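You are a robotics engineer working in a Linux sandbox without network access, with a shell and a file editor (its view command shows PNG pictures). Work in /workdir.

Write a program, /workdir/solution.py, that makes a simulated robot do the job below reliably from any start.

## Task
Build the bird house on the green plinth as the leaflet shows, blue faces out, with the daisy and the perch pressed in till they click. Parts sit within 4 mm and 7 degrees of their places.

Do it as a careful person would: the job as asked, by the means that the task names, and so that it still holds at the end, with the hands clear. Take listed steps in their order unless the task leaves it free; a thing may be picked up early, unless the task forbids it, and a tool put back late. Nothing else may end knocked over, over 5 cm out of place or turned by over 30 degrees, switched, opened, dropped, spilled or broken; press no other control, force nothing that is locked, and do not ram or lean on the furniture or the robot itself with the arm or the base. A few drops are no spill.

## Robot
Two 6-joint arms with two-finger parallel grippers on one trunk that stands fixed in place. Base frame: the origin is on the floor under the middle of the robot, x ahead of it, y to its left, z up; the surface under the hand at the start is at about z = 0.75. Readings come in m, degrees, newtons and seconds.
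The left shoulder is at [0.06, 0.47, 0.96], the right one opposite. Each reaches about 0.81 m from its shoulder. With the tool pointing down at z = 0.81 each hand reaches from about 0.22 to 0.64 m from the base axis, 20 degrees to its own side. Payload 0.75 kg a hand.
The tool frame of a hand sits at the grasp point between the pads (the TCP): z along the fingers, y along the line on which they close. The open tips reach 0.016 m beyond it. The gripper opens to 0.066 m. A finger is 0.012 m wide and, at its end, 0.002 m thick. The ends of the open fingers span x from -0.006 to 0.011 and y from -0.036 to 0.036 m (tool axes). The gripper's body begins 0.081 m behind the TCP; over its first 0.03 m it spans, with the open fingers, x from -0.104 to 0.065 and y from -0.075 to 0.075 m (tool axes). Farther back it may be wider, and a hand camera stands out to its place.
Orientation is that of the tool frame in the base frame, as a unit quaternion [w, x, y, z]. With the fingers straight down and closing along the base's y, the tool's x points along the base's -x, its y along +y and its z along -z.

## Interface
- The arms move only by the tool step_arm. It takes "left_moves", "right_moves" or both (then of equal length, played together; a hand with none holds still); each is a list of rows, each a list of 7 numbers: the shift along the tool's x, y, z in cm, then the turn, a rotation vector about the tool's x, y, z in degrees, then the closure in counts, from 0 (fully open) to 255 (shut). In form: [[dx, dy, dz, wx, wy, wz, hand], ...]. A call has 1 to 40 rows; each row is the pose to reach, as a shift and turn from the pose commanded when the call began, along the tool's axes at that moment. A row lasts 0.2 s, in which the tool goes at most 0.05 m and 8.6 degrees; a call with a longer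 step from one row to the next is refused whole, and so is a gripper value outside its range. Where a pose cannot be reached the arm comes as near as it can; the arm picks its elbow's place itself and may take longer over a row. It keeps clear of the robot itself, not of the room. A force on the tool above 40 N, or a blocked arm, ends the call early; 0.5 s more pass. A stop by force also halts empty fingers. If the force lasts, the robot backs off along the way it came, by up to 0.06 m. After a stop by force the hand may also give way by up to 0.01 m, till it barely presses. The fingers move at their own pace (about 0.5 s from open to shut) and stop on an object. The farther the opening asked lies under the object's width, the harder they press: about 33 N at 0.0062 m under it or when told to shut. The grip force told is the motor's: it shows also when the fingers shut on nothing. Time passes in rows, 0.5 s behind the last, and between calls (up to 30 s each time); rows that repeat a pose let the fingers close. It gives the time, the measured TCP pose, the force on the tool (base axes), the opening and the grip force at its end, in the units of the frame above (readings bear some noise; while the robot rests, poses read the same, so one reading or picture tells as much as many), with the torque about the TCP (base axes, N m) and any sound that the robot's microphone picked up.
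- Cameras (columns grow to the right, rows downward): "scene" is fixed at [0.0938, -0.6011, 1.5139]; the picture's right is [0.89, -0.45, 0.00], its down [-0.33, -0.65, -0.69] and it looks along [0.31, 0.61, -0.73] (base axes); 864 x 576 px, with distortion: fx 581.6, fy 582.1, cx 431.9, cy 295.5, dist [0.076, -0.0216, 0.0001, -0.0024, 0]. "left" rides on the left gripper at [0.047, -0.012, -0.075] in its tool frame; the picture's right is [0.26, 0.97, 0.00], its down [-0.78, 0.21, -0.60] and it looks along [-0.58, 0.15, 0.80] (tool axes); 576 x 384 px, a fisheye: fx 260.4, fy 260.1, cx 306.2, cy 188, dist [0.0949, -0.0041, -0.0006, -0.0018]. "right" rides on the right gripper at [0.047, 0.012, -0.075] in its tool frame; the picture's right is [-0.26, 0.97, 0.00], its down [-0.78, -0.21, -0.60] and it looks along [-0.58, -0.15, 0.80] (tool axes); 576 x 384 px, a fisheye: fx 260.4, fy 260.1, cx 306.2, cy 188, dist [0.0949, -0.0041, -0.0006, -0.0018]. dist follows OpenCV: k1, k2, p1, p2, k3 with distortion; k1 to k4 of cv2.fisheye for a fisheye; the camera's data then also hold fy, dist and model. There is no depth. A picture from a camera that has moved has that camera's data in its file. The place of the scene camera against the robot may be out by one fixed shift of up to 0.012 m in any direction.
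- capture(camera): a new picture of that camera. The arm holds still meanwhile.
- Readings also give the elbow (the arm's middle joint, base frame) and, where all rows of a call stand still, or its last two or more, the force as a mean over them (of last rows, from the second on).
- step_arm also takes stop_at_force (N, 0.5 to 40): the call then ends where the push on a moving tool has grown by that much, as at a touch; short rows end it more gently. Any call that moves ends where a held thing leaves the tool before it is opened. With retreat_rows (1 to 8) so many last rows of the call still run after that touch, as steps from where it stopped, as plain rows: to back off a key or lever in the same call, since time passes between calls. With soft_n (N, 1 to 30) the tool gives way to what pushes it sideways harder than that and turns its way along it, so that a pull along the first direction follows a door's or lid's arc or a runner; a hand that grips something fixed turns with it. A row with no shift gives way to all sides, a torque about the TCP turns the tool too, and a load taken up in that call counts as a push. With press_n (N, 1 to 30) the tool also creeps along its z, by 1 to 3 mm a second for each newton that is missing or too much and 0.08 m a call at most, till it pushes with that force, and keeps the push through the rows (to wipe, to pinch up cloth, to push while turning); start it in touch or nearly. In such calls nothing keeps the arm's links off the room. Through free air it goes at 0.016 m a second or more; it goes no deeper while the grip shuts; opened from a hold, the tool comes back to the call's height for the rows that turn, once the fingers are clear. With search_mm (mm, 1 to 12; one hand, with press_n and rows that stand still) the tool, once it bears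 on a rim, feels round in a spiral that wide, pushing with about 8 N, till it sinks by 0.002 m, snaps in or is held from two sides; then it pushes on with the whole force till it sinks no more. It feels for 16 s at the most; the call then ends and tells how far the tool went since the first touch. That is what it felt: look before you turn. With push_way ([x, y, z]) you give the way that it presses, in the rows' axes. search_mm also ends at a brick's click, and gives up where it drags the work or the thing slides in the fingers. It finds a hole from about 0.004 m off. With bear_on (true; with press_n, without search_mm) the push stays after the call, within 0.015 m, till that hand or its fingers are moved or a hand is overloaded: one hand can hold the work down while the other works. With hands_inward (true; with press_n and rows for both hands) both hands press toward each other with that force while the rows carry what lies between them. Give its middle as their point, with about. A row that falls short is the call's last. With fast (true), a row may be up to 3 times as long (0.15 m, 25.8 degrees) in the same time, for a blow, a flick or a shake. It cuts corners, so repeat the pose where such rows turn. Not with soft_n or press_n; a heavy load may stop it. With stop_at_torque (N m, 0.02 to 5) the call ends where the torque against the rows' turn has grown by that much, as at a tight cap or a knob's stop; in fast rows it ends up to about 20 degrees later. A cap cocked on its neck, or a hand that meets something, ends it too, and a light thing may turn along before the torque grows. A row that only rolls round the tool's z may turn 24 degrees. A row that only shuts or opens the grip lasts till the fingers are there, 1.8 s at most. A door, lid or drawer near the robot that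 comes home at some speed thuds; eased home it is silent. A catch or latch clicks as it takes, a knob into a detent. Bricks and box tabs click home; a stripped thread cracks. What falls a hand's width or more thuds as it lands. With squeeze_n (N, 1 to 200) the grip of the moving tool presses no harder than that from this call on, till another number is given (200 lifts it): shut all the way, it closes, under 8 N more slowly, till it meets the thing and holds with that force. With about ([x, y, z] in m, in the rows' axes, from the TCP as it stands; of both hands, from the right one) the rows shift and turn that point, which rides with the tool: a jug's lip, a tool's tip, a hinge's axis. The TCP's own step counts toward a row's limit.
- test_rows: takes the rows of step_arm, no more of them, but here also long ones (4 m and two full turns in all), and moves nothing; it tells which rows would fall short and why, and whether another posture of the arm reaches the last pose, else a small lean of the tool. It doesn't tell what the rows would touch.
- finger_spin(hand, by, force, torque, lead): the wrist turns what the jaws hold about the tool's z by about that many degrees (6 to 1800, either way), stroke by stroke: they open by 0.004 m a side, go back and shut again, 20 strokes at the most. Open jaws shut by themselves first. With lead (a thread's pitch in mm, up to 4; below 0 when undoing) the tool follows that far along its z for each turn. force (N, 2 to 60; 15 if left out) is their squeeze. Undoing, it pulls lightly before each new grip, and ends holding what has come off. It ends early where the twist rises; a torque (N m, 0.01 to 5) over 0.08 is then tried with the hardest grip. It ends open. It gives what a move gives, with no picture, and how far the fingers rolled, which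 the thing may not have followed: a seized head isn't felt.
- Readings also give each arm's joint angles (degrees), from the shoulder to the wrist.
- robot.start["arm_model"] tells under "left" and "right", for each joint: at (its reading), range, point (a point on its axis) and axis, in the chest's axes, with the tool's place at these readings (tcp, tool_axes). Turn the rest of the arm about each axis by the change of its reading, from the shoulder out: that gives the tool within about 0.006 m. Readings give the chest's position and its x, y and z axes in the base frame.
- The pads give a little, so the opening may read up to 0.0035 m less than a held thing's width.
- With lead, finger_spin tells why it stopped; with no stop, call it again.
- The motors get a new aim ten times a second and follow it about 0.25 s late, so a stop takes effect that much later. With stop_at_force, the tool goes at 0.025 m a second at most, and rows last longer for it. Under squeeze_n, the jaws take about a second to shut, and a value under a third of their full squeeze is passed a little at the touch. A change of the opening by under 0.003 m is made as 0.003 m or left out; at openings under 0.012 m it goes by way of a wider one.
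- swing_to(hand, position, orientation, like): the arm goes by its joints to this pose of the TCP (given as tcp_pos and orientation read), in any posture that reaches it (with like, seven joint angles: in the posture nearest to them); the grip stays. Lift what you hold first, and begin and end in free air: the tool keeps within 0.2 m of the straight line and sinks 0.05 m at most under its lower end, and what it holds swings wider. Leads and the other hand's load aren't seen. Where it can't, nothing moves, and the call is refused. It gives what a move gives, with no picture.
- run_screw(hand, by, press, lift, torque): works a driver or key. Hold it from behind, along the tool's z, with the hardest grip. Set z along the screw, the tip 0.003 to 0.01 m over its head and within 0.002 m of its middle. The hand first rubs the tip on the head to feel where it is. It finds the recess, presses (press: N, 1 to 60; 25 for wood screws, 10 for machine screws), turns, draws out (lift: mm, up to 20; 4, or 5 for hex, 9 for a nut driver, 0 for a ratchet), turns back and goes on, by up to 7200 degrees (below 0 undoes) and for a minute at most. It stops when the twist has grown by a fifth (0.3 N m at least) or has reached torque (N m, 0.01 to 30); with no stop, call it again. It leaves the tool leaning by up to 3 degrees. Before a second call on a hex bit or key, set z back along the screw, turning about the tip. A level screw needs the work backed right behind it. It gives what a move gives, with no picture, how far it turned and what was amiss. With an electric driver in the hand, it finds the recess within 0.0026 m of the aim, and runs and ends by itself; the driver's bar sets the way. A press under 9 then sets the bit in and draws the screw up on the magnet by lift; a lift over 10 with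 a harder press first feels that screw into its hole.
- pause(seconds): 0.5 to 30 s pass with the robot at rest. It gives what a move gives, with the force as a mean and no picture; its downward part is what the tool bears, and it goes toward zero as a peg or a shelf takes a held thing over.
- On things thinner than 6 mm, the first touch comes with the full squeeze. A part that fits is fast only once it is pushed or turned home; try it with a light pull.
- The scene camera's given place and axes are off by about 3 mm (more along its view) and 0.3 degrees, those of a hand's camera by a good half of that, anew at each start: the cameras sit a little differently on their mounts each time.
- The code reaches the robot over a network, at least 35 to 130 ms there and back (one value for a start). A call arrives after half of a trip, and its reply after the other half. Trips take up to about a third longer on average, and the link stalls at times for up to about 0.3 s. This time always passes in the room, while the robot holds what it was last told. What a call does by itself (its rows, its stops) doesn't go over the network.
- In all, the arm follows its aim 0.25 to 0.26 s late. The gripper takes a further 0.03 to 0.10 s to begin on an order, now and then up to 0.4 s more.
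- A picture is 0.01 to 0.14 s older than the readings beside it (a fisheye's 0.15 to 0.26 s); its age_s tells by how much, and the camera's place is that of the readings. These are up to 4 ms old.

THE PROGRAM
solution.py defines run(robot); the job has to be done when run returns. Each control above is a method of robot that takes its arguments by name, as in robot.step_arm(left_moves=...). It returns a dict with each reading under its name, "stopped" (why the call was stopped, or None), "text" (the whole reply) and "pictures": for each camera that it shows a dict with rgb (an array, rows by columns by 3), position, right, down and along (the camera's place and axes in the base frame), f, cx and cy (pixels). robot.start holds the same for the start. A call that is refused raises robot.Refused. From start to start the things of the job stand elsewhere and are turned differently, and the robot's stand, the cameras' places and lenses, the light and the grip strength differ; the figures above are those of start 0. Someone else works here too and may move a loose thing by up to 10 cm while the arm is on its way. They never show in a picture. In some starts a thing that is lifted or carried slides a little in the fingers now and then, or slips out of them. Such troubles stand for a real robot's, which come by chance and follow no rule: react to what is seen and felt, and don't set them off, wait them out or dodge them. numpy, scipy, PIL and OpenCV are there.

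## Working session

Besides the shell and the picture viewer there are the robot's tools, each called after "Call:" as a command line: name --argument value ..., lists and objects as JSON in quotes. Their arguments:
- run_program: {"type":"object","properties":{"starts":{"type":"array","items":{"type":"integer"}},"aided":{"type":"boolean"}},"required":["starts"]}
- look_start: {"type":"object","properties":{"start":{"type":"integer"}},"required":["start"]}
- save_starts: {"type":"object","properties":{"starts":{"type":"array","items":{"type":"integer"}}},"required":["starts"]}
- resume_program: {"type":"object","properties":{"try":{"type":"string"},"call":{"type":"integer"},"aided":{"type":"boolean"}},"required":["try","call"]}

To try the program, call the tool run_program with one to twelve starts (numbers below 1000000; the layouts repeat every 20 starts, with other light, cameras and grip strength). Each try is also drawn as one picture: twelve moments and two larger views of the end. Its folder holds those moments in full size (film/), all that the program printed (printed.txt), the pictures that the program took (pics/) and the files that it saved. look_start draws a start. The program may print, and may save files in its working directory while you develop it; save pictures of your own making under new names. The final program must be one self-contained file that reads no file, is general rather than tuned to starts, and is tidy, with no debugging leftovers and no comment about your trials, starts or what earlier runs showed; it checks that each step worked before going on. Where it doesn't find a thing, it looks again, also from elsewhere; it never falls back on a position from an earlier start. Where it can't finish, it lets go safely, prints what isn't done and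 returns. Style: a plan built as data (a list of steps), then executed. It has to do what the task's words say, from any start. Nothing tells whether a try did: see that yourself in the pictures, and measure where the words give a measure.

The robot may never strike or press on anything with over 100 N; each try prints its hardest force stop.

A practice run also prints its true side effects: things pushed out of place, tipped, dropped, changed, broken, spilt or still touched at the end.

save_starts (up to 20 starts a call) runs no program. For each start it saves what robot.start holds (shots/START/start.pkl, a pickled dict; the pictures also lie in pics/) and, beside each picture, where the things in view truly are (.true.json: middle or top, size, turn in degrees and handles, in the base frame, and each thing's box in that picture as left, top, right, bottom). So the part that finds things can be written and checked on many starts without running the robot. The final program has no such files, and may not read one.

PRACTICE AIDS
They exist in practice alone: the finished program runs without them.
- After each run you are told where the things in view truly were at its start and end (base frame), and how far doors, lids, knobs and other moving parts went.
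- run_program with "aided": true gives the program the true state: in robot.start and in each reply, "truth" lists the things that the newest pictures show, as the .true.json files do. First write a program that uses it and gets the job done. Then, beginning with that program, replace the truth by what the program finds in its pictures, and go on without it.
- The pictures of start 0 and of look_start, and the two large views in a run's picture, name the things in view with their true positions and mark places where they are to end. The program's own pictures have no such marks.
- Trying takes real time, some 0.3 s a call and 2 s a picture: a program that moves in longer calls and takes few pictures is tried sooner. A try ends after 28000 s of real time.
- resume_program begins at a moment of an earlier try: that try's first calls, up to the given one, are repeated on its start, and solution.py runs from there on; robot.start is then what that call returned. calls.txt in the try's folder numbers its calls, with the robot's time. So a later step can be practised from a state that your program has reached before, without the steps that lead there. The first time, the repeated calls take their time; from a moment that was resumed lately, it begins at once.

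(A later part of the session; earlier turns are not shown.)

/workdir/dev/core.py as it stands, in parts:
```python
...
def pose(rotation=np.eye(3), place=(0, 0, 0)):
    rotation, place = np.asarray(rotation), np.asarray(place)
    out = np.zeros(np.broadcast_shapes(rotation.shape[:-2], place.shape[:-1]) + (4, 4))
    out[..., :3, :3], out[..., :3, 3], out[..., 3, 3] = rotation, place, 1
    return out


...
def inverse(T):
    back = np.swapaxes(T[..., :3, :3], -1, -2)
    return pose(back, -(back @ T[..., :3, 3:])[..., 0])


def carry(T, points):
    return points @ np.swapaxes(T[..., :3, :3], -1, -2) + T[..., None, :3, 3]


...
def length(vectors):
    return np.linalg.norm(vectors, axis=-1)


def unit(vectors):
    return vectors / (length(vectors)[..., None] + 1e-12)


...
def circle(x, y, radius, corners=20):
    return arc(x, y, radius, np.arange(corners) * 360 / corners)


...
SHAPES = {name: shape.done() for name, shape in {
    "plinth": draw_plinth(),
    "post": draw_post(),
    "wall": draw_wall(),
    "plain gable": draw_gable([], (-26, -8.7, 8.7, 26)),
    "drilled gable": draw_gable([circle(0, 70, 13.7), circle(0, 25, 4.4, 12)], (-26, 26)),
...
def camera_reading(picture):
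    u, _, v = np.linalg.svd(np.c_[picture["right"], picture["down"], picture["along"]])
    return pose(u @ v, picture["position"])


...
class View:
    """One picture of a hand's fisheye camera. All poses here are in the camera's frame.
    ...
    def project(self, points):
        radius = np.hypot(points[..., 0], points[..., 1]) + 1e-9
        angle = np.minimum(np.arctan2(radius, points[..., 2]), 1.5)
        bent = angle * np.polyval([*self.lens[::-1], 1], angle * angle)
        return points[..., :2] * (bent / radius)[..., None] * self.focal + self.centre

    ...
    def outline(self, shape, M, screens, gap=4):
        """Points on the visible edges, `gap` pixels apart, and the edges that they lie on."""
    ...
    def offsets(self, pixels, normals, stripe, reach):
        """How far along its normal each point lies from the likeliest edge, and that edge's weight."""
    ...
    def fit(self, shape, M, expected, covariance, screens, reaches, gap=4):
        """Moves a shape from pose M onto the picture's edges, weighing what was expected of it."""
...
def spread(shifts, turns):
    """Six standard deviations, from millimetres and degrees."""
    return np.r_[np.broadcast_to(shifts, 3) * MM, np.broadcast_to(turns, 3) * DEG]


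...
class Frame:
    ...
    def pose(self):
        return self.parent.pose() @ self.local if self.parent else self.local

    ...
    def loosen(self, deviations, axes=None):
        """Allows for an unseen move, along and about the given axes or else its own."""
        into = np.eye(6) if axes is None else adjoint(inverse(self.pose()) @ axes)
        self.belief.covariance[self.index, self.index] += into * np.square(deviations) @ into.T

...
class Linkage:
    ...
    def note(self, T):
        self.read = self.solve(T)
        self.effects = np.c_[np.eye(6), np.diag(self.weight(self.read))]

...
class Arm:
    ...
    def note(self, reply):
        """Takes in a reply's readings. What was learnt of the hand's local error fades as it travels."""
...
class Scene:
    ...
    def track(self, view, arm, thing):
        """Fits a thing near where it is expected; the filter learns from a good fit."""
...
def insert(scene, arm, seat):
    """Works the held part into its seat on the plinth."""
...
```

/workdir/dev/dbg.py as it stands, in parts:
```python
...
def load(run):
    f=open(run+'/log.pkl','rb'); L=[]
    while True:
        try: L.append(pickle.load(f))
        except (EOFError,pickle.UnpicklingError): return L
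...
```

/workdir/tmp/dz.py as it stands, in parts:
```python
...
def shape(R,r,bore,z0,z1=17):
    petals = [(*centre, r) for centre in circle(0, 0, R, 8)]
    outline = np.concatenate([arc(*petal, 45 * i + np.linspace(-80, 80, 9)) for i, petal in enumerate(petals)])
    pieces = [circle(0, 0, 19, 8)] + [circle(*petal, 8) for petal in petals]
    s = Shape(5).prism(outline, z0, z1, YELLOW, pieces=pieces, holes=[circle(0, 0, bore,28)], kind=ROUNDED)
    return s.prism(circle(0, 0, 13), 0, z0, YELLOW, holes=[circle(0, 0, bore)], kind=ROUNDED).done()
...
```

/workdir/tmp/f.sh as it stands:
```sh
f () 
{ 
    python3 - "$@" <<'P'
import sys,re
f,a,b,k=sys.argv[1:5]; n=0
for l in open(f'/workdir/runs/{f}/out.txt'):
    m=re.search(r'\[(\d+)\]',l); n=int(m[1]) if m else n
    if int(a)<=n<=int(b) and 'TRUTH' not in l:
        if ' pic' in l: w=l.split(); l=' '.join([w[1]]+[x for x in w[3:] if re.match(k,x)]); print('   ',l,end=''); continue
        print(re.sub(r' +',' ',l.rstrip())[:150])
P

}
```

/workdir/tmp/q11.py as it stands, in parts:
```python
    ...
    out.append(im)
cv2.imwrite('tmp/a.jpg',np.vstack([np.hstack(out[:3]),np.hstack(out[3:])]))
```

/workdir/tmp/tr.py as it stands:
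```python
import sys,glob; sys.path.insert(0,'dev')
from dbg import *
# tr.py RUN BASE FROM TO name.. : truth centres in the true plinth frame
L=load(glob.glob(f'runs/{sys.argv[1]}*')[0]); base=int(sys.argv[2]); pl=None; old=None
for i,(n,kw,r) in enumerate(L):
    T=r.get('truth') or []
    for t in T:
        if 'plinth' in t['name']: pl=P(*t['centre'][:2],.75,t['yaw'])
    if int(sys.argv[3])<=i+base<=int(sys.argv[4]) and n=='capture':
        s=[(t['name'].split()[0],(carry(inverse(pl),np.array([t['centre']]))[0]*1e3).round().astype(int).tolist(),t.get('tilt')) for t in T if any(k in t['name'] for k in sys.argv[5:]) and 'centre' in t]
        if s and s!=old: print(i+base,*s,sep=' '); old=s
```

```bash
cd /workdir && cat > tmp/q12.py <<'P'
import sys,glob,json; sys.path.insert(0,'dev')
from dbg import *
from PIL import Image
def pic(run,n,arm):
    f=glob.glob(f'{run}/pics/{n:03d}_{arm}.png')[0]; j=json.load(open(f[:-4]+'.json')); j['rgb']=np.array(Image.open(f).convert('RGB')); return j
if __name__=='__main__':
    run='runs/039_start41'; print(sorted(int(f.split('/')[-1].split('_')[0]) for f in glob.glob(run+'/pics/*.png'))[-40:])
    print(json.load(open(glob.glob(run+'/pics/991_right.json')[0])))
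P
python3 tmp/q12.py; . tmp/f.sh; f 039_start41 1040 1135 fence | cut -c1-200 | head -60
```

```text
[1040, 1042, 1056, 1058, 1065, 1067, 1070, 1072, 1087, 1089, 1101, 1103, 1108, 1110, 1118, 1122, 1128, 1134, 1136, 1146, 1148, 1158, 1160, 1174, 1176, 1183, 1185, 1191, 1193, 1200, 1205, 1211, 1216, 1218, 1232, 1234, 1237, 1239, 1244, 1246]
{'position': [0.2806, -0.1185, 0.8898], 'right': [-0.6425, -0.7583, -0.1103], 'down': [-0.7074, 0.5318, 0.4655], 'along': [-0.2943, 0.3772, -0.8782], 'f': 260.4, 'cx': 306.2, 'cy': 188.0, 'fy': 260.1, 'dist': [0.0949, -0.0041, -0.0006, -0.0018], 'model': 'fisheye', 'age_s': 0.235}
    r fence:147/0.72[1041] seen [0.8 1.1 -18.3][0.3 -0.6 -0.3] slip [ 0.1 -0. -0.5][ 0.1 -0.5 -0. ] plinth [ 0.1 -0. 0.1]
    l fence:46/0.91    r fence:101/0.78[1048] seen [0.1 0.1 -18.9][0.2 -0.2 -0. ] slip [-0. -0.1 0.7][-0.2 0.2 -0. ] plinth [-0.3 -0.2 -0.2]
 final 1.2mm 0.3deg
=== [1048] 1850s step 13 fit a fence to the plinth
 [1048] 1851s way_from_table (0s) 2.4 right 20deg@[24. 0. 46.]w6 > None
    r fence:78/0.89    r fence:89/0.89    r fence:151/0.84    1872s [1066] 1872s way_from_hand (0s) 2.1 right 19deg@[25. 0. 46.]w6 > None
    l fence:103/0.92    r fence:144/0.82[1073] seen slip [-0. -0. 0.][-0. -0.3 0.2] plinth [ 0.3 -0.4 -0. ]
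[1074] hover [-1 -1] [2.9 2.6 3.2][11.9 -5.2 -0. ]
[1081] enter [-0.9 -0.6 -13. ][-0.4 -0.2 -0.1]
    l fence:50/0.79    r fence:120/0.80[1085] seen [-0.4 -0.5 -13. ][-0.6 -0.5 -0. ] slip [ 0. -0. -0.3][ 0.1 -0.1 0.1] plinth [-0.1 0.2 -0.2]
[1093] push_home [0.4 0. -18.5][-0.2 -0.4 -0. ]
    l fence:47/0.82    r fence:114/0.81[1097] seen [-0. -0. -17.3][-0.3 0.2 0.1] slip [ 0. 0. -0.4][ 0.2 0.9 -0.1] plinth [ 0.1 0.2 -0. ]
[1100] hover [1 1] [-2.7 -2.8 4.5][-12. 5. 0.2]
[1109] enter [-0.1 -0.7 -17.4][0.1 0.1 -0.3]
    l fence:45/0.82    r fence:95/0.71[1113] seen [-0.1 -0.7 -17.6][-0.3 0.2 -0.1] slip [-0. 0. -0.][ 0.3 0.5 -0.1] plinth [ 0. 0. -0.1]
[1118] push_home [0.2 -0. -18.2][0.2 -0.1 -0. ]
    l fence:55/0.83    r fence:95/0.74[1122] seen [-0.1 -0.1 -17.8][0.2 0.2 0. ] slip [-0. 0. -0.1][ 0. 0.4 -0. ] plinth [-0.1 0.1 -0. ]
    l fence:67/0.79    r fence:74/0.74[1129] seen [-0.1 -0.2 -18.3][-0.1 0.2 -0.1] slip [-0. -0.1 1.8][-0.1 0.2 -0.1] plinth [-0. -0.1 0. ]
 final 1.8mm 0.2deg
=== [1129] 2002s step 14 fit a roof to the plinth
 [1129] 2002s way_from_table (0s) 0.5 right 15deg@[ 0. 0. 97.]w14 > None
```

```bash
cd /workdir && cat > tmp/q13.py <<'P'
import sys; sys.path.insert(0,'tmp')
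from q12 import *
run='runs/039_start41'; L=load(run); out=[]
for n in (1118,1122,1128,1134,1136,1200):
  for name in ('left','right'):
    if not glob.glob(f'{run}/pics/{n:03d}_{name}.png'): continue
    sc=pickle.load(open(run+'/state1129.pkl','rb'))
    for t in sc.things: t.shape=SHAPES[t.kind]
    for a in sc.arms: a.note(L[n-1][2])
    arm=sc.arms[name=='right']; v=View(pic(run,n,name),arm.cast); pl=sc.all('plinth')[0]
    for _ in range(2): m=sc.track(v,arm,pl)
    if not m or m.edges<60: continue
    M=m.pose; eye=inverse(M)[:3,3]; print(n,name,m.edges,round(m.edge_share,2),(eye*1e3).round())
    for x0 in (-56,56):
        if length(eye-np.array([x0,-71,40])*1e-3)>.22: continue
        y=-71+np.sign(eye[1]+.071)*3; s=7; xs=np.arange(-36,36,1/s); zs=np.arange(72,20,-1/s); g=np.stack([*np.meshgrid(xs,zs)],-1); Pn=np.stack([g[...,0]+x0,np.full(g.shape[:2],y),g[...,1]],-1)*1e-3
        im=cv2.remap(np.uint8(v.rgb[...,::-1]),np.float32(v.project(carry(M,Pn.reshape(-1,3))).reshape(g.shape)),None,cv2.INTER_CUBIC)
        sh=SHAPES['fence']
        for a,b in zip(sh.start,sh.end):
            if abs(a[1]-.003)<1e-4 and abs(b[1]-.003)<1e-4:
                for p in np.linspace(a,b,int(length(a-b)*500)+2): cv2.circle(im,(int((p[0]*1e3+36)*s),int((72-6-p[2]*1e3)*s)),1,(0,0,255),-1)
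        cv2.putText(im,f'{n}{name[0]}{x0} {(eye*1e3).round()}',(5,15),0,.5,(0,0,0),1); out.append(im)
out=(out+[0*out[0]]*6)[:6]
cv2.imwrite('tmp/a.jpg',np.vstack([np.hstack(out[:3]),np.hstack(out[3:])]))
P
python3 tmp/q13.py
```

```text
1118 right 126 0.15 [ 66. -59. 144.]
1122 right 126 0.12 [ 66. -59. 145.]Traceback (most recent call last):
  File "/workdir/tmp/q13.py", line 9, in <module>
    for a in sc.arms: a.note(L[n-1][2])
                      ~~~~~~^^^^^^^^^^^
  File "/workdir/dev/core.py", line 836, in note
    self.reading = pose(Rotation.from_quat(np.roll(reply[f"{self.name}_orientation"], -1)).as_matrix(),
                                                   ~~~~~^^^^^^^^^^^^^^^^^^^^^^^^^^^^
KeyError: 'left_orientation'
```

View /workdir/tmp/a.jpg

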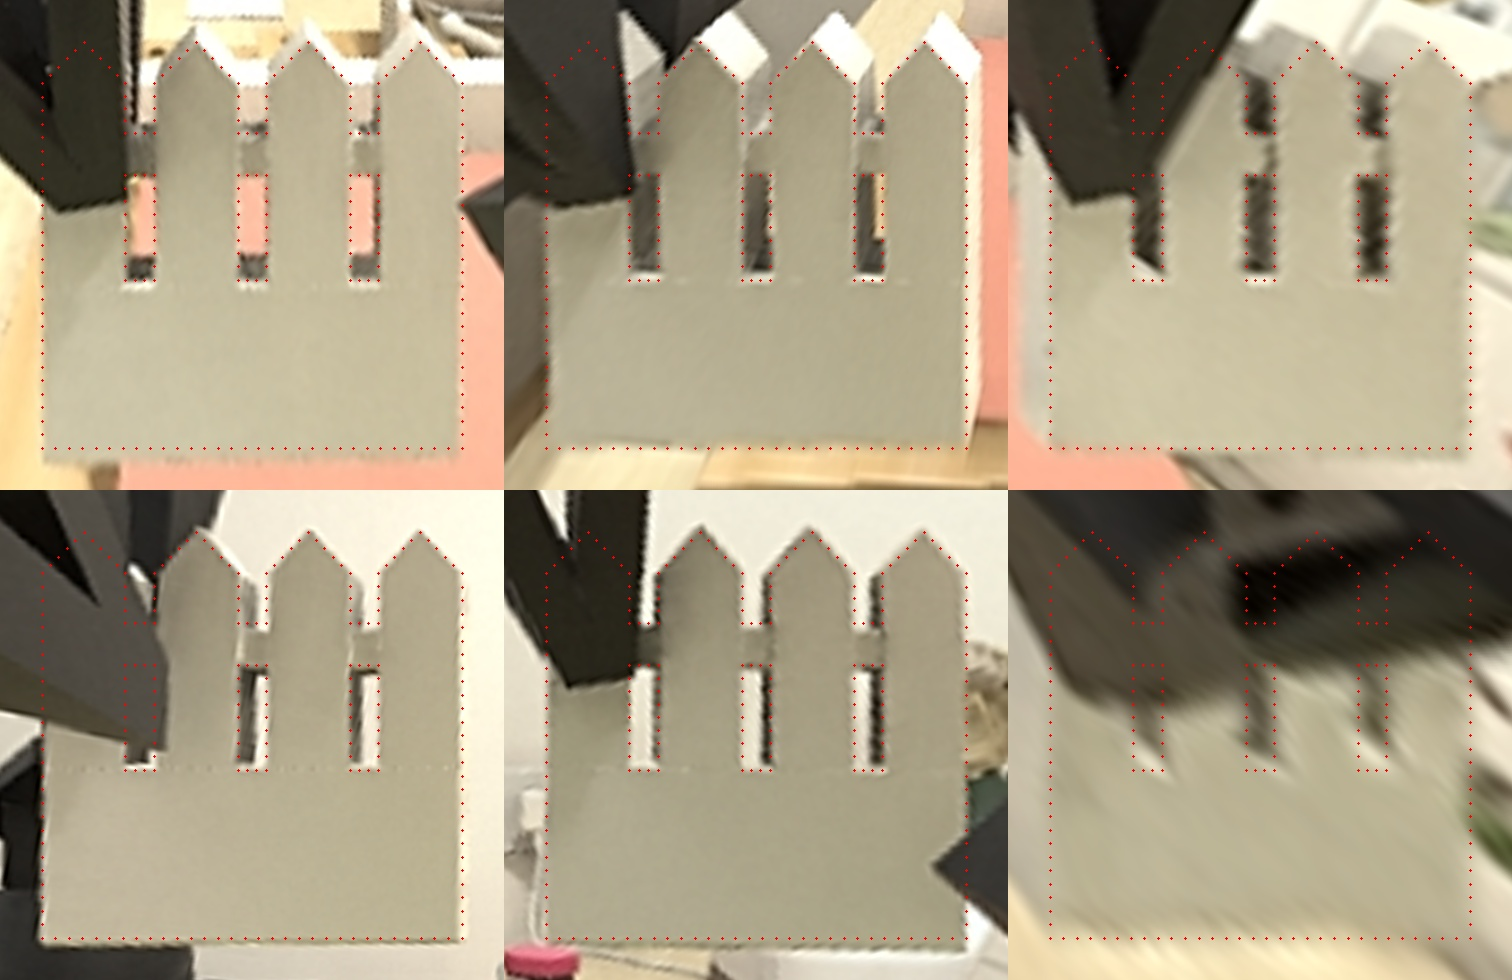

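```bash
cd /workdir && sed -i 's/L\[n-1\]\[2\]/L[n][2]/' tmp/q13.py && python3 - <<'P'
import sys; sys.path.insert(0,'tmp')
from q12 import *
L=load('runs/039_start41'); print([(i,L[i][0],L[i][1].get('camera')) for i in range(1116,1131) if L[i][0]!='step_arm'])
P
python3 tmp/q13.py
```

```text
[(1119, 'pause', None), (1120, 'capture', 'left'), (1121, 'pause', None), (1122, 'capture', 'right'), (1126, 'pause', None), (1127, 'capture', 'left'), (1128, 'pause', None), (1129, 'capture', 'right')]
1118 right 126 0.13 [ 66. -59. 145.]Traceback (most recent call last):
  File "/workdir/tmp/q13.py", line 9, in <module>
    for a in sc.arms: a.note(L[n][2])
                      ~~~~~~^^^^^^^^^
  File "/workdir/dev/core.py", line 836, in note
    self.reading = pose(Rotation.from_quat(np.roll(reply[f"{self.name}_orientation"], -1)).as_matrix(),
                                                   ~~~~~^^^^^^^^^^^^^^^^^^^^^^^^^^^^
KeyError: 'left_orientation'
```

```bash
cd /workdir && ls runs/039_start41/pics | grep -E '^11[12]' | tr '\n' ' '; grep -n -E '^ *11(1[6-9]|2[0-9])' runs/039_start41/calls.txt | cut -c1-90
```

```text
1110_right.json 1110_right.png 1118_right.json 1118_right.png 1122_right.json 1122_right.png 1128_right.json 1128_right.png 112_left.json 112_left.png 1116:1116 2000.8 s step_arm
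1117:1117 2003.4 s step_arm
1118:1118 2004.4 s step_arm
1119:1119 2006.0 s pause
1120:1120 2006.0 s capture
1121:1121 2008.3 s pause
1122:1122 2008.3 s capture
1123:1123 2009.7 s step_arm
1124:1124 2011.3 s step_arm
1125:1125 2013.5 s step_arm
1126:1126 2015.1 s pause
1127:1127 2015.2 s capture
1128:1128 2017.3 s pause
1129:1129 2017.4 s capture
```

```bash
cd /workdir && ls runs/039_start41/pics | grep -c png; python3 - <<'P'
import re
s=open('tmp/q13.py').read()
s=s.replace("for n in (1118,1122,1128,1134,1136,1200):","for n in sorted(int(f.split('/')[-1].split('_')[0]) for f in glob.glob(run+'/pics/*.png'))[-22:]:")
s=s.replace("    for a in sc.arms: a.note(L[n][2])\n","""    r0=L[0][2]; mount=inverse(pose(Rotation.from_quat(np.roll(r0[name+'_orientation'],-1)).as_matrix(),r0[name+'_tcp_pos']))@camera_reading(r0['pictures'][name])
    T=camera_reading(pic(run,n,name))@inverse(mount)
    k=min((k for k in range(1000,len(L)) if L[k][0]=='pause'),key=lambda k:length(np.array(L[k][2][name+'_tcp_pos'])-T[:3,3])); 
    if length(np.array(L[k][2][name+'_tcp_pos'])-T[:3,3])>5e-4: continue
    for a in sc.arms: a.note(L[k][2])
    sc.all('plinth')[0].loosen(spread(3,2))
""").replace("print(n,name,","print(n,k,name,")
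open('tmp/q13.py','w').write(s)
P
python3 tmp/q13.py
```

```text
232
1146 1082 left 67 0.88 [-72. -34. 281.]
1158 1082 left 68 0.96 [-77. -35. 280.]
1174 1082 left 67 0.91 [-70. -38. 280.]
1183 1082 left 67 0.91 [-77. -35. 279.]
1191 1082 left 67 0.94 [-77. -35. 280.]Traceback (most recent call last):
  File "/workdir/tmp/q13.py", line 28, in <module>
    out=(out+[0*out[0]]*6)[:6]
                ~~~^^^
IndexError: list index out of range
```

```bash
cd /workdir && sed -i 's/\[-22:\]/[-60:]/; s/range(1000,len(L))/range(800,len(L))/' tmp/q13.py && python3 tmp/q13.py; tail -3 runs/039_start41/calls.txt; ls runs/039_start41/pics | grep png | sort -n | tail -3;  ls runs/039_start41/pics | grep png | sort -n | head -30 | tr '\n' ' '
```

```text
1042 954 right 83 0.75 [-56. -85. 140.]
1134 1070 left 71 0.88 [-77. -35. 280.]
1146 1082 left 67 0.88 [-72. -34. 281.]
1158 1082 left 68 0.96 [-77. -35. 280.]
1174 1082 left 67 0.91 [-70. -38. 280.]
1183 1082 left 67 0.91 [-77. -35. 279.]
1191 1082 left 67 0.94 [-77. -35. 280.]
1182 2109.9 s capture
1183 2114.1 s step_arm
1184 2118.4 s step_arm
1239_right.png
1244_left.png
1246_right.png
000_left.png 000_right.png 000_scene.png 007_left.png 011_left.png 015_left.png 019_left.png 022_left.png 026_left.png 033_right.png 037_right.png 041_right.png 045_right.png 049_right.png 052_right.png 056_right.png 060_right.png 064_right.png 068_right.png 071_right.png 075_right.png 080_right.png 085_right.png 088_right.png 092_right.png 095_right.png 101_left.png 105_left.png 108_left.png 112_left.png 
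```

```bash
cd /workdir && cat > tmp/q14.py <<'P'
import sys,glob; sys.path.insert(0,'dev')
from dbg import *
from collections import defaultdict
V=pickle.load(open(glob.glob('runs/040*/views.pkl')[0],'rb')); sh=SHAPES['fence']
for pic,cast,M,scr in V:
    v=View(pic,cast); m=v.fit(sh,M,M,np.diag(spread(3,3)**2),scr,(4,3,2,2),2); M=m.pose; eye=inverse(M)[:3,3]
    P_,E=v.outline(sh,M,scr,2); px=v.project(carry(M,P_)); mv=np.stack([v.project(carry(M,P_+1e-5*e))-px for e in (X,Y,Z)],-1)/1e-5
    al=unit((mv@(sh.end-sh.start)[E,:,None])[...,0]); n=al[:,::-1]*[1,-1]; ac=(n[:,None]@mv)[:,0]; off,w=v.offsets(px,n,np.zeros(len(E),bool),3)
    G=defaultdict(list)
    for p,e,a,o,ww in zip(P_,E,ac,off,w):
        d=unit(sh.end[e]-sh.start[e]); near='n' if p[1]*eye[1]>0 else 'f'
        if ww<.3 or abs(d[1])>.5: continue
        if abs(d[2])<.1: G[f'{near}z{p[2]*1e3:.0f}'].append(o/a[2]*1e3)
        elif abs(d[2])<.9: G[near+'tip'].append(o/a[2]*1e3)
        elif abs(p[0])>.029: G[near+'side'].append(o/a[0]*1e3*np.sign(p[0]))
    print((eye*1e3).round(),' '.join(f'{k}:{np.median(g):.1f}({len(g)})' for k,g in sorted(G.items()) if len(g)>2))
P
python3 tmp/q14.py; . tmp/f.sh; f 039_start41 824 900 'fence|plinth' | cut -c1-220 | head -30
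```

```text
[  0. 134. 125.] ftip:0.4(45) fz45:-2.0(9) nside:-0.3(54) ntip:0.0(44) nz-0:-1.8(43) nz24:0.1(10) nz39:-0.3(10) nz45:0.2(9)
[ 64.  91. 119.] fside:-0.2(37) ftip:0.1(43) nside:-0.2(61) ntip:-0.0(41) nz-0:0.0(45) nz24:-0.4(9) nz39:0.3(10) nz45:-0.2(10)
[-147.  137.  118.] fside:-0.6(24) ftip:-0.9(8) nside:-0.0(47) ntip:-0.0(18) nz-0:-0.7(26) nz24:0.7(6) nz45:-0.1(3)
[ 58. 126.  11.] fside:-0.4(19) ftip:-0.0(13) nside:-0.4(79) ntip:0.1(32) nz-0:-0.1(55) nz24:0.0(11) nz39:-0.4(6) nz45:-0.8(7)
[-40. 166.  34.] fside:-0.4(31) ftip:0.2(19) nside:-0.1(29) ntip:0.5(24) nz-0:-1.5(46) nz24:0.1(10) nz39:-0.6(7) nz45:-0.7(6)
[-191.   95.  223.] fside:-0.6(13) nside:-0.1(26) nz-0:0.1(21) nz24:2.7(6)
    r plinth:185/0.94[824] seen [-0.1 -0.2 -4.8][0.1 0.1 -0.6] slip [-0.6 -0.4 0.1][-0.1 0.6 -0. ] plinth [3.6 0.9 1.4] [0.2 0.31 1.23]mm [0.42 0.08 0.18]deg
 final 0.2mm 0.1deg
=== [824] 1409s step 12 fit a fence to the plinth
 [824] 1410s way_from_table (0s) 1.6 right 20deg@[24. 0. 46.]w6 > None
    r fence:143/0.83 fence:73/0.90    r fence:174/0.78 fence:88/0.89    r fence:144/0.82 fence:156/0.85    1430s [841] 1430s way_from_hand (0s) 1.4 right 19deg@[24. 0. 45.]w6 > None
    l plinth:95/0.86 fence:85/0.86    r plinth:144/0.95 fence:155/0.82[849] seen slip [-0.2 -0.2 0.6][ 0.2 0.1 -0.1] plinth [-0.4 -0.3 0.4]
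[851] hover [-1 1] [3.7 -2.2 4.8][-12. -5.1 0.2]
[859] enter [-0.6 1.8 -13.7][0.4 -0.2 0. ]
    l plinth:65/0.91 fence:26/0.70    r plinth:81/0.78 fence:129/0.84[863] seen [1.6 0.7 -11.1][0.5 1.6 -0.1] slip [-0.1 0.3 -1. ][ 0.1 1.9 -0.2] plinth [ 2.3 -1.4 0.5]
[868] push_home [1.8 -1.3 -17.7][-0.4 -0. -0. ]
    l plinth:75/0.84 fence:21/0.74    r plinth:98/0.80 fence:125/0.30!0.9[872] seen [0.4 -0.1 -17.1][0.2 1. -0.6] slip [ 0. -0.1 0.3][-0.5 1.1 0.1] plinth [-1. 0.6 0.5]
[876] hover [ 1 -1] [-3. 2.2 2.9][12. 5.2 0.1]
[885] enter [1.8 -0.5 -13.3][-0. -0.1 0.1]
    l plinth:77/0.92 fence:19/0.74    r plinth:92/0.77 fence:138/0.79[889] seen [2.6 0.7 -13.7][0.3 0.7 0.6] slip [-0. 0.1 -0.2][-0.2 0.8 0. ] plinth [ 1.1 -0.6 -0.5]
[894] push_home [1.8 -0.7 -18.1][-0.2 0.2 0.2]
    l plinth:74/0.83    r plinth:84/0.77 fence:139/0.78[898] seen [1.5 -0.2 -18.1][0.1 0.6 0. ] slip [ 0. -0.1 -0.1][-0.3 0.5 0.1] plinth [ 0.2 0.2 -0. ]
```

```bash
cd /workdir && . tmp/f.sh; f 039_start24 582 945 'perch|drill' | cut -c1-210 | grep -v '^\[[0-9]*\] F' | head -90
```

```text
    l drille:101/0.87 perch:15/0.83[582] seen [0.3 -0. -94. ][0.1 0.1 0.4] slip [ 0.1 -0.3 1.2][0.1 0.1 0.4] plinth [ 0.1 -0. 0. ]
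 final 1.3mm 0.5deg
=== [582] 954s step 10 fit a perch to the drilled gable
 [582] 962s way_from_table (8s) 15.1 right 70deg@[ 1. 5. 28.]w11 > None
    r perch:123/0.44!0.9    r perch:138/0.79    r perch:105/0.87    989s [602] 989s way_from_hand (0s) 0.7 right 70deg@[ 2. 8. 30.]w11 > None
    l drille:47/0.83 perch:50/0.82    r drille:51/0.94 perch:98/0.90[611] seen slip [-0.3 -0. -0.2][0.1 0.3 0.1] plinth [-0.2 0.3 0.1] [ 0.64 -0.35 1.05]mm [ 0. -0.03 0.56]deg
    l drille:58/0.76 perch:61/0.89    r drille:52/0.91 perch:98/0.93[616] seen slip [ 0.2 0. -0.2][0. 0.2 0.1] plinth [ 0. -0.1 -0.2] [ 0.69 -0.34 1.03]mm [ 0.03 -0.02 0.57]deg
[621] hover [ 1 -1] [-1.8 -0. 4.8][8.8 8.9 -0.1]
[628] enter [1.7 -2.3 0. ][-0.1 -0.2 0.1]
    l drille:55/0.69 perch:67/0.56    r drille:38/0.65 perch:105/0.83[632] seen [1.7 -0.7 1.1][3.6 -1. 0.2] slip [ 0.7 -0. -0.3][ 0.1 -3.5 0.1] plinth [0.5 0.2 0.2] [ 0.94 -0.13 0.84]mm [-0.34 0.04 0.33]deg
[635] hover [-1 -1] [2.4 1.7 3.1][9.3 -9.2 -0. ]
[642] enter [-2.7 -1.1 -3.6][-0.4 0.4 -0.2]
    l drille:56/0.41!0.4 perch:60/0.70    r drille:39/0.74!0.3 perch:106/0.83[646] seen [-1.9 -1. -0.3][2.2 1.1 -0.6] slip [ 0.7 0. -0.3][ 0. -1.2 0. ] plinth [-0.2 1. 0. ] [0.82 0.24 1.34]mm [-2.19 -0.43 -0.25
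[649] hover [-1 1] [1.3 -1.6 3.8][-8.9 -9.3 -0.1]
[656] enter [-1.8 -1.6 -5.3][-0.1 0.4 -0.2]
    l drille:91/0.85 perch:62/0.75    r drille:40/0.75!0.1 perch:94/0.49!0.5[660] seen [-1.1 -0.6 0.1][2.2 -0.6 -0.3] slip [ 1.2 -0. -0.5][ 0.1 -2.4 0.2] plinth [0.3 4. 0. ] [0.74 0.44 1.19]mm [-2.16 -0.53 -0.1
    l drille:167/0.81    r drille:40/0.82 perch:106/0.78[665] seen [-0.1 -0.4 0.3][2.6 -1.1 -0.2] slip [ 0. -0. 0.][ 0. -0.6 0. ] plinth [-0. 0.1 0.1] [-0.16 0.72 1.41]mm [-1.93 -0.43 -0.02]deg
[668] hover [ 1 -1] [-1.2 0.9 3.7][9.2 8.8 -0.1]
[675] enter [1.5 -2.4 -1.3][0.1 0.1 -0.1]
    l drille:158/0.88    r drille:39/0.37!0.2 perch:108/0.66[679] seen [1. -3.5 0.1][0.2 0.3 0.7] slip [ 0.6 -0. 0.2][-0. -0.1 -0. ] plinth [ 0.2 0.6 -0. ] [-0.04 0.97 2.1 ]mm [-1.96 0.25 -0.22]deg
[683] hover [-1 -1] [1.8 1.9 4.1][9.1 -8.8 0.1]
[690] enter [-1.6 -3. -1.6][-0.3 0.5 -0.1]
    l drille:170/0.84    r drille:38/0.92!0.1 perch:104/0.60[694] seen [-0.3 -1.7 -0. ][1.9 -0.3 -1.3] slip [ 0.7 -0. 0.1][ 0. -2.6 0.1] plinth [-0.1 1.1 -0.1] [-0.27 1.11 2.17]mm [-1.76 -0.97 -0.14]deg
[700] hover [-1 1] [3. -1.3 4.5][-9. -8.8 -0. ]
[707] enter [-8.5 -5.7 -6.7][-0.8 0.3 -0.2]
    l drille:137/0.84    r drille:48/0.71!0.0 perch:107/0.70[711] seen [-12.2 -7.2 0.3][0.6 -2.3 -0.1] slip [ 0.1 -0. 0. ][-0. -0.6 -0. ] plinth [2.8 7.1 2.6] [-0.38 1.19 2.3 ]mm [-2.05 -0.88 -0.02]deg
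    l drille:17/0.86    r drille:48/0.66!0.0 perch:107/0.77[716] seen [-12.5 -6.8 0.3][1. -2.3 -0. ] slip [ 0. -0. -0.][ 0. -0.4 0. ] plinth [0.1 0.3 0.1] [-0.34 1.16 2.01]mm [-2.18 -0.91 -0.09]deg
[722] hover [ 1 -1] [-2.4 1.1 3.7][9. 9.3 0.3]
[730] enter [4.8 -3.6 -1.7][-0.2 -0.5 0.1]
    l drille:17/0.57    r drille:52/0.75!0.0 perch:108/0.71[734] seen [-0.9 -6.3 1. ][0.1 -2.6 0.6] slip [ 0. -0. 0.1][ 0. -0.1 -0. ] plinth [5.5 3.1 1.9] [-0.36 1.17 3.11]mm [-1.83 -0.45 0.01]deg
[739] hover [-1 -1] [1.6 2.1 4.8][9. -9.2 -0.1]
[748] enter [-3. -3.6 -2.5][-0.4 0. -0.1]
    l    r drille:53/0.82!0.0 perch:108/0.74!!! [752] 1301s the drilled gable is not where it was
 [752] 1301s recover
    r drille:57/0.38!0.7 perch:106/0.73    r drille:21/0.74 perch:108/0.80    r drille:198/0.77 perch:107/0.77 [763] 1325s is_there (25s) plinth True
    r drille:98/0.89 perch:109/0.76    r drille:143/0.82 perch:109/0.75    r drille:123/0.80 perch:109/0.83 [773] 1342s is_there (16s) drilled gable True
=== [773] 1342s step 10 fit a perch to the drilled gable
 [773] 1346s way_from_hand (5s) 11.4 right 82deg@[ 2. 8. 26.]w11 > 90deg@[ 5. -2. 24.]w49
    l drille:59/0.79 perch:99/0.81    l drille:54/0.79 perch:114/0.80    l drille:99/0.91 perch:154/0.91 [796] 1384s hand_over (38s) [ 0.81 0.86 -0.04]mm [ 0.98 -0.38 0.07]deg w47.9
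 [796] 1385s way_from_hand (1s) 6.4 left 90deg@[ 4. -3. 25.]w49 > 60deg@[-2. 4. 29.]w11
    r perch:78/0.94    r perch:91/0.91    r perch:94/0.95 [814] 1411s hand_over (26s) [ 0.26 -0.54 -0.27]mm [ 0.57 0.41 -0.04]deg w9.5
 [814] 1411s way_from_hand (0s) 0.8 right 61deg@[-3. 5. 29.]w11 > None
    l drille:87/0.89 perch:48/0.90    r drille:44/0.77 perch:93/0.96[822] seen [2. 3.2 21.9][4.8 -12.6 -44.9] slip [ 0. 0.1 -0.1][-0.1 0.2 -0.1] plinth [-0.2 0. 0.1] [0.89 0.9 0.87]mm [ 0.13 -0.09 0.33]deg
    l drille:17/0.94 perch:56/0.87    r drille:43/0.78 perch:91/0.94[827] seen [2.2 3.4 22. ][4.8 -12.5 -44.8] slip [ 0. 0. -0.1][0. 0.1 0. ] plinth [ 0.2 0. -0. ] [0.85 0.91 0.98]mm [ 0.09 -0.09 0.37]deg
[828] hover [-1 -1] [1.4 2.3 4.5][9.1 -9.4 -0. ]
[835] enter [-1.2 -1.9 -2. ][-0.3 -0.1 -0.3]
    l drille:15/0.33!0.5 perch:26/0.94    r drille:50/0.21!0.2 perch:96/0.80[839] seen [0.7 -1. -0.8][2. 0.5 -0.5] slip [ 0.2 0. -0.3][ 0. -0.4 0. ] plinth [0.2 0.4 0.1] [-0.75 0.5 2.39]mm [-1.22 -0.35 1.84]deg
[842] hover [1 1] [-1.2 -0.9 4.2][-8.9 8.7 0.1]
[849] enter [2.3 0.9 -0.4][0.1 -0. 0.1]
    l perch:27/0.95    r drille:51/0.29!0.3 perch:93/0.77!!! [853] 1506s the drilled gable is not where it was
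 [853] 1506s recover
    r drille:119/0.94 perch:92/0.80    r drille:24/0.55 perch:96/0.73    r perch:98/0.78 [864] 1532s is_there (27s) plinth True
    r drille:131/0.91 perch:98/0.74    r drille:126/0.90 perch:95/0.81    r drille:99/0.81 perch:93/0.81 [873] 1548s is_there (16s) drilled gable True
=== [873] 1548s step 10 fit a perch to the drilled gable
 [873] 1548s way_from_hand (0s) 0.9 right 62deg@[-3. 5. 28.]w11 > None
    l drille:86/0.92 perch:43/0.82    r drille:45/0.78 perch:90/0.80[881] seen [1. 1. 21.3][9. -8.6 -0. ] slip [-0. -0. 0.][ 0. -0.2 0. ] plinth [ 0.1 -0. -0. ] [0.55 1.09 0.71]mm [-0.06 0.05 -0.22]deg
    l drille:171/0.90 perch:63/0.73    r drille:44/0.87 perch:92/0.91[886] seen [1. 1. 21.4][9.3 -8.7 -0.1] slip [ 0.2 0. -0.1][ 0. -0.2 0. ] plinth [ 0.1 0. -0.1] [0.55 0.97 0.63]mm [ 0.05 -0.02 -0.02]deg
[887] hover [-1 -1] [2.3 1.5 3.8][9. -9.3 0.1]
[894] enter [-1. -2. -2.5][-0.3 0.2 -0.3]
    l drille:141/0.21!0.4 perch:54/0.79    r drille:49/0.20!0.1 perch:94/0.71[898] seen [-1. -1.6 -0.1][1.5 2.5 -0.4] slip [0.4 0. 0.1][-0. -1. -0.] plinth [0.2 0.5 0.2] [0.37 1.17 0.72]mm [-1.96 -0.06 -0.13]de
[901] hover [1 1] [-2.7 -2.4 3.8][-9. 9.1 0.2]
[909] enter [0.9 -0.1 -0.8][-0.2 0.5 0.1]
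    l drille:141/0.84 perch:60/0.81    r drille:46/0.65!0.0 perch:99/0.61[913] seen [0.2 0.2 0. ][1.4 1.1 0.4] slip [ 0.3 -0. -0. ][-0.1 -1.7 -0.1] plinth [0.2 0.2 0.1] [0.71 1.13 0.78]mm [-1.83 0.17 0.14]deg
 steady plain gable 30deg@[ 0. 0. 132.]w6
    l drille:118/0.88    l drille:112/0.88[925] F 6 [0.1 -0. -0.9][1.2 1.1 0.2] [-5. -2. 12.] [-19. 10. -2.] [-596.2 798.1 -93.6]
[931] >>> heard: snap
    l drille:122/0.35!0.7    r drille:102/0.59 perch:106/0.90[944] seen [0. -0. -4.5][0.4 -0. -0. ] slip [-0. -0.4 -0.1][ 0.2 0. -0.3] plinth [0. 1.5 0.1] [0.95 0.9 1.39]mm [0.44 0.1 0.04]deg
 final 0.5mm 0.4deg
=== [944] 1703s step 11 fit a daisy to the drilled gable
 [944] 1704s way_from_table (0s) 4.2 right 30deg@[-2. -2. 18.]w52 > None
```

```bash
cd /workdir && for r in 039_start22 039_start24 039_start37 039_start41; do echo == $r; python3 - $r <<'P'
import sys,re
L=open(f'/workdir/runs/{sys.argv[1]}/out.txt').read().split('\n'); on=0; last=''
for l in L:
    l=re.sub(r' +',' ',l)
    if l.startswith('==='): on='perch' in l or 'daisy' in l; print(l[:60]) if on else 0; continue
    if not on: continue
    if ' seen ' in l: print('   ',re.sub(r'slip.*plinth','pl',l)[:110]) if ' enter ' in last else 0
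    if ' F ' in l: print('   ',l[:75])
    if '>>>' in l or '!!!' in l or 'steady' in l or 'hunt' in l: print('   ',l[:110])
    if ' pic' not in l: last=l
P
done 2>&1 | grep -v -A0 xxx | awk '/039_start24/{s=1} /039_start37/{s=0} !s || /daisy/{print} s&&/ \[(9[5-9]|10)/{print}' | head -110
```

```text
== 039_start22
=== [597] 1046s step 10 fit a perch to the drilled gable
    !!! [651] 1129s the left arm does not reach that far
=== [651] 1129s step 10 fit a perch to the drilled gable
    !!! [651] 1134s the left arm has no clear way
=== [651] 1134s step 10 fit a perch to the drilled gable
    !!! [651] 1140s the left arm has no clear way
=== [651] 1140s step 10 fit a perch to the drilled gable
    !!! [651] 1144s the left arm has no clear way
=== [651] 1144s step 10 fit a perch to the drilled gable
    !!! [651] 1150s the left arm has no clear way
=== [651] 1150s step 10 fit a perch to the drilled gable
    [697] seen [-1.1 0.2 0.7][2.6 1.3 -0.5] pl [ 0.1 6.3 -0. ] [0.58 0.84 0.93]mm [-1.9 -0.69 -0.67]deg
    [711] seen [0.8 -0. -0.2][2.5 -0.3 0.8] pl [0.1 1. 0.1] [0.6 0.72 1.22]mm [-1.68 0.08 -0.27]deg
     steady plain gable 30deg@[ 22. 0. 112.]w6
    [725] F 6 [0.3 -0.1 -0.3][2.4 -0.7 0.8] [-3. 2. 11.] [-5. 20. -3.] [ 66.6 9
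    [727] F 9 [-0.2 0. -1.5][2.6 -0.6 0.6] [-2. 1. 14.] [-4. 20. -1.] [ 66.5 94
    [729] F 12 [-0.5 0. -2.6][2.7 -0.8 0.4] [-4. 0. 17.] [-4. 22. -2.] [ 66.5 9
    [731] >>> heard: snap
    [731] F 15 [-1.2 0.7 -4.8][3. -1. 0.4] [-3. 0. 19.] [-4. 21. -4.] [ 66.2 94
    [733] F 5 [-1.1 0.7 -5.1][2.9 -0.6 0.6] [-3. 2. 11.] [-6. 21. -2.] [ 66.5 9
=== [744] 1380s step 11 fit a daisy to the drilled gable
    [785] seen [-0.1 1.2 -2.7][2. -0.5 2.3] pl [ 0.2 -0.1 -0. ] [1.06 0.59 2.76]mm [-1.15 1.64 0.21]deg
     steady plain gable 15deg@[ 0. 0. 132.]w6
    [800] F 6 [-2.3 0.9 -4.3][1.7 -0.6 2.1] [-3. 2. 8.] [ 0. 22. -1.] [ 315. 92
    [802] F 9 [-1.7 0.9 -4.9][1.7 -0.9 2. ] [-3. 2. 15.] [-2. 24. -6.] [ 315. 9
    [804] F 12 [-1.6 0.6 -5.7][1.6 -1. 1.9] [-1. 1. 18.] [-1. 21. -8.] [ 314.9 
    [806] F 15 [-1.2 -0.2 -6.7][1.3 -1.4 1.8] [-2. 2. 19.] [-1. 22. -9.] [ 314.
    [808] F 18 [-2.4 -0.3 -8.4][1. -1.3 1.5] [-1. 2. 20.] [ 1. 24. -7.] [ 314.6
    [810] F 21 [-2.7 -0.1 -9.3][1. -1.5 1.7] [-1. 3. 28.] [ 1. 25. -9.] [ 314.7
    [812] F 24 [-2.8 -0.2 -9.9][0.9 -1.4 1.8] [-2. 3. 32.] [ 0. 24. -12.] [ 314
    [814] F 27 [-2.9 -0.4 -10.5][0.8 -1.4 2. ] [-2. 3. 34.] [ -1. 26. -12.] [ 3
    [816] >>> heard: snap
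    [816] F 30 [-3.5 -0.5 -11.5][0.8 -1.4 2.1] [-2. 4. 37.] [ -1. 25. -15.] [ 3
    [818] F 10 [-4.5 -0. -13.9][0.7 -1.5 1.8] [-2. 2. 20.] [-0. 26. -5.] [ 315.
=== [944] 1703s step 11 fit a daisy to the drilled gable
    [987] seen [-0.4 -0.4 -2.9][-1.8 0.2 -0.2] pl [-0.4 0.3 -0. ] [1.32 0.9 0.92]mm [-0.67 -0.22 -0.12]deg
    [1000] F 6 [-0.6 -0.2 -4.2][-1.5 0.4 -0.5] [ 3. -5. 10.] [ 0. -23. -4.] [-3
    [1002] F 9 [-0.5 -0.3 -5.3][-1.6 0.4 -0.5] [ 3. -5. 14.] [ 0. -24. -5.] [-3
    [1004] F 12 [-1. -0.1 -5.9][-1.5 0.6 -0.7] [ 3. -5. 17.] [ -2. -26. -4.] [-
    [1006] F 15 [-0.9 -0.5 -6.8][-1.7 0.6 -0.6] [ 3. -5. 21.] [ 3. -24. -10.] [
    [1008] >>> heard: snap
    [1008] F 18 [-1.1 -0.5 -8. ][-1.5 0.9 -1. ] [ 4. -7. 27.] [ -2. -27. -6.] [
    [1010] F 6 [-1.9 -0.4 -8.5][-1.6 1. -1.1] [ 4. -6. 15.] [ -1. -26. -2.] [-3
== 039_start37
=== [605] 1043s step 10 fit a perch to the drilled gable
    [693] seen [-0.1 -0.4 0.4][1.2 -2.6 -0.3] pl [0.7 3.3 0.2] [-0.33 0.2 2.17]mm [-2.05 -0.38 0.39]deg
     steady plain gable 30deg@[ 22. 0. 112.]w6
    [707] F 6 [1.2 -0.2 -0.5][0.6 -2.5 -0.2] [-3. 3. 10.] [18. 15. 2.] [870.2 3
    [709] F 9 [1.3 -0.5 -1.2][0.2 -2.7 -0.6] [-3. 2. 12.] [19. 17. -2.] [870.1 
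    [711] F 12 [1.7 0.7 -3.1][-0.1 -3. -1.2] [-2. 3. 16.] [17. 16. -4.] [870. 3
    [713] >>> heard: snap
    [713] F 15 [2.1 1.5 -5.7][-0.5 -3.2 -1.4] [-2. 3. 18.] [17. 16. -5.] [869.8
    [715] F 5 [2.4 1.6 -6. ][-0.4 -3.1 -1.2] [1. 0. 7.] [14. 17. -6.] [869.6 39
=== [726] 1245s step 11 fit a daisy to the drilled gable
    [769] seen [-3.2 -2.5 4.3][2. -3.7 -0.5] pl [-0.1 0.2 -0.1] [1.11 0.48 2.46]mm [-3.13 -0. -0.56]deg
    [785] seen [-3.4 -0.7 1.3][-1.7 4.4 2.3] pl [ 1. 6.3 -0. ] [0.72 0.76 6.57]mm [-2.17 1.63 -0.04]deg
    !!! [799] 1423s the daisy is not where it was
=== [814] 1460s step 11 fit a daisy to the drilled gable
    [841] seen [0.8 1. -2.9][0.6 0.7 -1.5] pl [ 0.6 0.6 -0.4] [-0.02 2.68 1.65]mm [-1.18 -0.11 -0.34]deg
     steady plain gable 0deg@[ 0. 0. 132.]w6
    [857] F 6 [1.2 0.6 -4.2][0.8 0.4 -1.6] [-2. 7. 13.] [13. 14. -4.] [906.4 39
    [859] F 9 [1.7 0.1 -4.7][0.7 0.4 -1.9] [-1. 5. 15.] [16. 15. -3.] [906.4 39
    [861] F 12 [2. -0.3 -5.1][0.7 0.3 -2.1] [-3. 6. 19.] [14. 14. -7.] [906.3 3
    [863] F 15 [2.2 -0.4 -5.6][0.5 0.3 -2.2] [-1. 5. 19.] [15. 13. -6.] [906.1 
    [865] >>> heard: snap
    [865] F 18 [2. 0.3 -7.4][0.5 0.2 -2.2] [-1. 4. 22.] [18. 13. -5.] [906.1 39
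    [867] F 6 [2.3 0.3 -8. ][0.6 0.3 -2.3] [-2. 6. 14.] [13. 14. -4.] [906.4 39
    !!! [878] 1599s the daisy is not where it was
     [908] 1639s hunt daisy [355. -8. 852.]
     [961] 1773s hunt failed: the daisy is nowhere to be seen
     [982] 1802s hunt daisy [355. -8. 852.]
     [1037] 1951s hunt failed: the daisy is nowhere to be seen
     [1056] 1980s hunt daisy [355. -8. 853.]
     [1111] 2132s hunt failed: the daisy is nowhere to be seen
=== [1111] 2132s step 11 fit a daisy to the drilled gable
    !!! [1155] 2250s the daisy is not where it was
=== [1170] 2292s step 11 fit a daisy to the drilled gable
    !!! [1175] 2307s the daisy is not where it was
=== [1190] 2338s step 11 fit a daisy to the drilled gable
    !!! [1197] 2358s the daisy is not where it was
=== [1213] 2396s step 11 fit a daisy to the drilled gable
    !!! [1219] 2417s the drilled gable is not where it was
     [1239] 2465s hunt drilled gable [393. 9. 866.]
     [1313] 2744s hunt failed: the drilled gable is nowhere to be seen
     [1324] 2777s hunt drilled gable [393. 9. 866.]
     [1384] 3012s hunt failed: the drilled gable is nowhere to be seen
     [1393] 3035s hunt drilled gable [393. 9. 866.]
     [1465] 3324s hunt failed: the drilled gable is nowhere to be seen
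    [1468] >>> stopped in row 3 (right hand): the force on the tool changed by as much as was asked; the commanded
== 039_start41
=== [593] 1011s step 10 fit a perch to the drilled gable
    [641] seen [-0. -0.3 0.9][3.2 0.5 -0. ] pl [-0.6 2.1 -0.2] [-1.1 1.04 1.03]mm [-1.09 -0.35 0.32]deg
    [657] seen [1.6 0.3 0.3][1.4 0.6 0.2] pl [0.1 0.9 0. ] [-1.05 1.11 1.63]mm [-1.69 -0.01 0.23]deg
    [673] seen [-0.1 0.1 0.1][-1. 0.7 -0.2] pl [-1.9 5.1 -0.8] [-1.09 1.11 0.68]mm [-1.78 -0.26 0.04]deg
     steady plain gable 30deg@[ 0. 0. 132.]w6
    [688] F 6 [-0.6 0.3 -0.9][-1.1 0.6 0. ] [ 0. -3. 11.] [-10. 22. 2.] [-394. 
    [690] F 9 [-1. 0.7 -2.2][-1.2 0.2 -0.1] [ 0. -0. 13.] [-11. 21. -1.] [-394.
    [692] F 12 [-0.9 1.3 -3. ][-0.9 -0.8 -0.5] [-3. -1. 23.] [-11. 20. -2.] [-3
    [694] F 15 [-0.8 1.6 -3.9][-0.8 -2.1 -0.9] [-4. -3. 24.] [-14. 20. -5.] [-3
    [696] F 18 [-1. 1.9 -4.6][-0.6 -3. -1.4] [-1. -1. 29.] [-14. 18. -6.] [-393
    [698] >>> heard: snap
    [698] F 21 [-0.4 3.1 -6.9][0. -4.4 -1.8] [-2. -1. 28.] [-17. 17. -11.] [-39
    [700] F 7 [-0.5 3.6 -7.9][0.1 -4.4 -1.7] [-1. 0. 13.] [-19. 16. -4.] [-393.
=== [711] 1214s step 11 fit a daisy to the drilled gable
    !!! [718] 1223s the daisy is not where it was
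     [727] 1232s hunt daisy [ 305. -404. 768.]
     [743] 1256s hunt (24s) [ 355. -441. 768.]
=== [743] 1256s step 11 fit a daisy to the drilled gable
    [781] seen [0.6 0.1 -3.3][-0.8 -1.7 -0. ] pl [-0.1 0.2 -0. ] [-0.27 0.09 0.59]mm [-1.55 0.03 0.35]deg
```

```bash
cd /workdir && . tmp/f.sh; f 039_start37 785 910 'daisy|drill' | cut -c1-250 | grep -v '^\[[0-9]*\] F'; grep -n TRUTH runs/039_start37/out.txt | tail -8; python3 tmp/tr.py 039_start37 0 866 880 daisy 2>&1 | tail -5
```

```text
    r drille:189/0.34!0.5 daisy:162/0.27!0.7[785] seen [-3.4 -0.7 1.3][-1.7 4.4 2.3] slip [ 1.3 -0.3 0. ][ 0.5 4.4 -0.1] plinth [ 1. 6.3 -0. ] [0.72 0.76 6.57]mm [-2.17 1.63 -0.04]deg
[787] hover [-1 1] [2.8 -2.5 4.2][-4.9 -4.8 0.5]
[795] enter [-3.4 2.7 -6.9][0.7 0.5 0.5]
    l drille:53/0.57!0.1    r drille:204/0.17!0.5 daisy:158/0.32!0.7!!! [799] 1423s the daisy is not where it was
 [799] 1423s recover
    l drille:47/0.94 daisy:58/0.70    r drille:191/0.87 daisy:161/0.18!0.6    l drille:73/0.64 daisy:66/0.67    r drille:191/0.90 daisy:157/0.34!0.7    l drille:37/0.82 daisy:59/0.75    r drille:189/0.82 daisy:155/0.40!0.7 [814] 1460s find_in_hand (3
=== [814] 1460s step 11 fit a daisy to the drilled gable
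 [814] 1460s way_from_hand (0s) 3.8 right 34deg@[ 9. 1. 18.]w52 > None
    l drille:78/0.62 daisy:72/0.56    r drille:189/0.77 daisy:157/0.18!0.7[819] seen [9.6 8. 0.6][2.3 -8.1 -7.7] slip [0.4 1. 0.5][-1.4 2.8 2.6] plinth [-0.1 -0. -0. ] [-0.89 2.84 2.99]mm [-1.14 0.16 0.46]deg
    l drille:69/0.78 daisy:46/0.85    r drille:177/0.28!0.5 daisy:156/0.26!0.7[824] seen [11.4 8.6 0.2][3.1 -8. -7.5] slip [-1.5 0.2 -0.3][-0.3 0. -0.3] plinth [-0.2 -0.2 0.2] [-0.75 2.74 2.53]mm [-1.41 0.1 -0.08]deg
[830] hover [-1 -1] [1.4 2.2 3.8][5.1 -5. -0.3]
[837] enter [0.5 -1.5 -3.4][0.2 0.1 0.1]
    l drille:68/0.80 daisy:34/0.93    r drille:182/0.61 daisy:154/0.16!0.8[841] seen [0.8 1. -2.9][0.6 0.7 -1.5] slip [-0.6 -0.1 0. ][-0.7 -0. 1.3] plinth [ 0.6 0.6 -0.4] [-0.02 2.68 1.65]mm [-1.18 -0.11 -0.34]deg
 steady plain gable 0deg@[ 0. 0. 132.]w6
    l drille:113/0.75    l drille:118/0.73[857] F 6 [1.2 0.6 -4.2][0.8 0.4 -1.6] [-2. 7. 13.] [13. 14. -4.] [906.4 392.8 -96.4]
[865] >>> heard: snap
    l drille:106/0.77    r drille:172/0.58 daisy:135/0.20!0.8!!! [878] 1599s the daisy is not where it was
 [878] 1599s recover
    l drille:29/0.73    l    l drille:50/0.92 [888] 1612s is_there (13s) plinth True
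    r drille:142/0.85 daisy:72/0.46!0.9    r drille:124/0.92 daisy:74/0.56    r drille:122/0.82 [899] 1627s is_there (15s) drilled gable True
    r drille:154/0.90 daisy:102/0.64    r drille:158/0.96 daisy:105/0.49!0.8    r drille:167/0.77 daisy:113/0.36!0.9 [908] 1639s is_there (12s) daisy False
 [908] 1639s hunt daisy [355. -8. 852.]
747:  [1467] TRUTH daisy ring [358.  -8. 876.] -7.0 84
748:  [1468] TRUTH drilled gable [370.  -1. 862.] -2.0 86
749:  [1468] TRUTH daisy ring [367.  -8. 856.] -3.0 86
751:  [1472] TRUTH drilled gable [364.   0. 862.] 2.0 84
752:  [1473] TRUTH drilled gable [339. -21. 853.] 4.0 101
753:  [1473] TRUTH daisy ring [340. -26. 845.] 7.0 101
754:  [1475] TRUTH drilled gable [ 345. -111.  800.] 4.0 177
755:  [1475] TRUTH daisy ring [ 345. -104.  793.] 20.0 177
876 ('daisy', [-1, -42, 97], 90)
```

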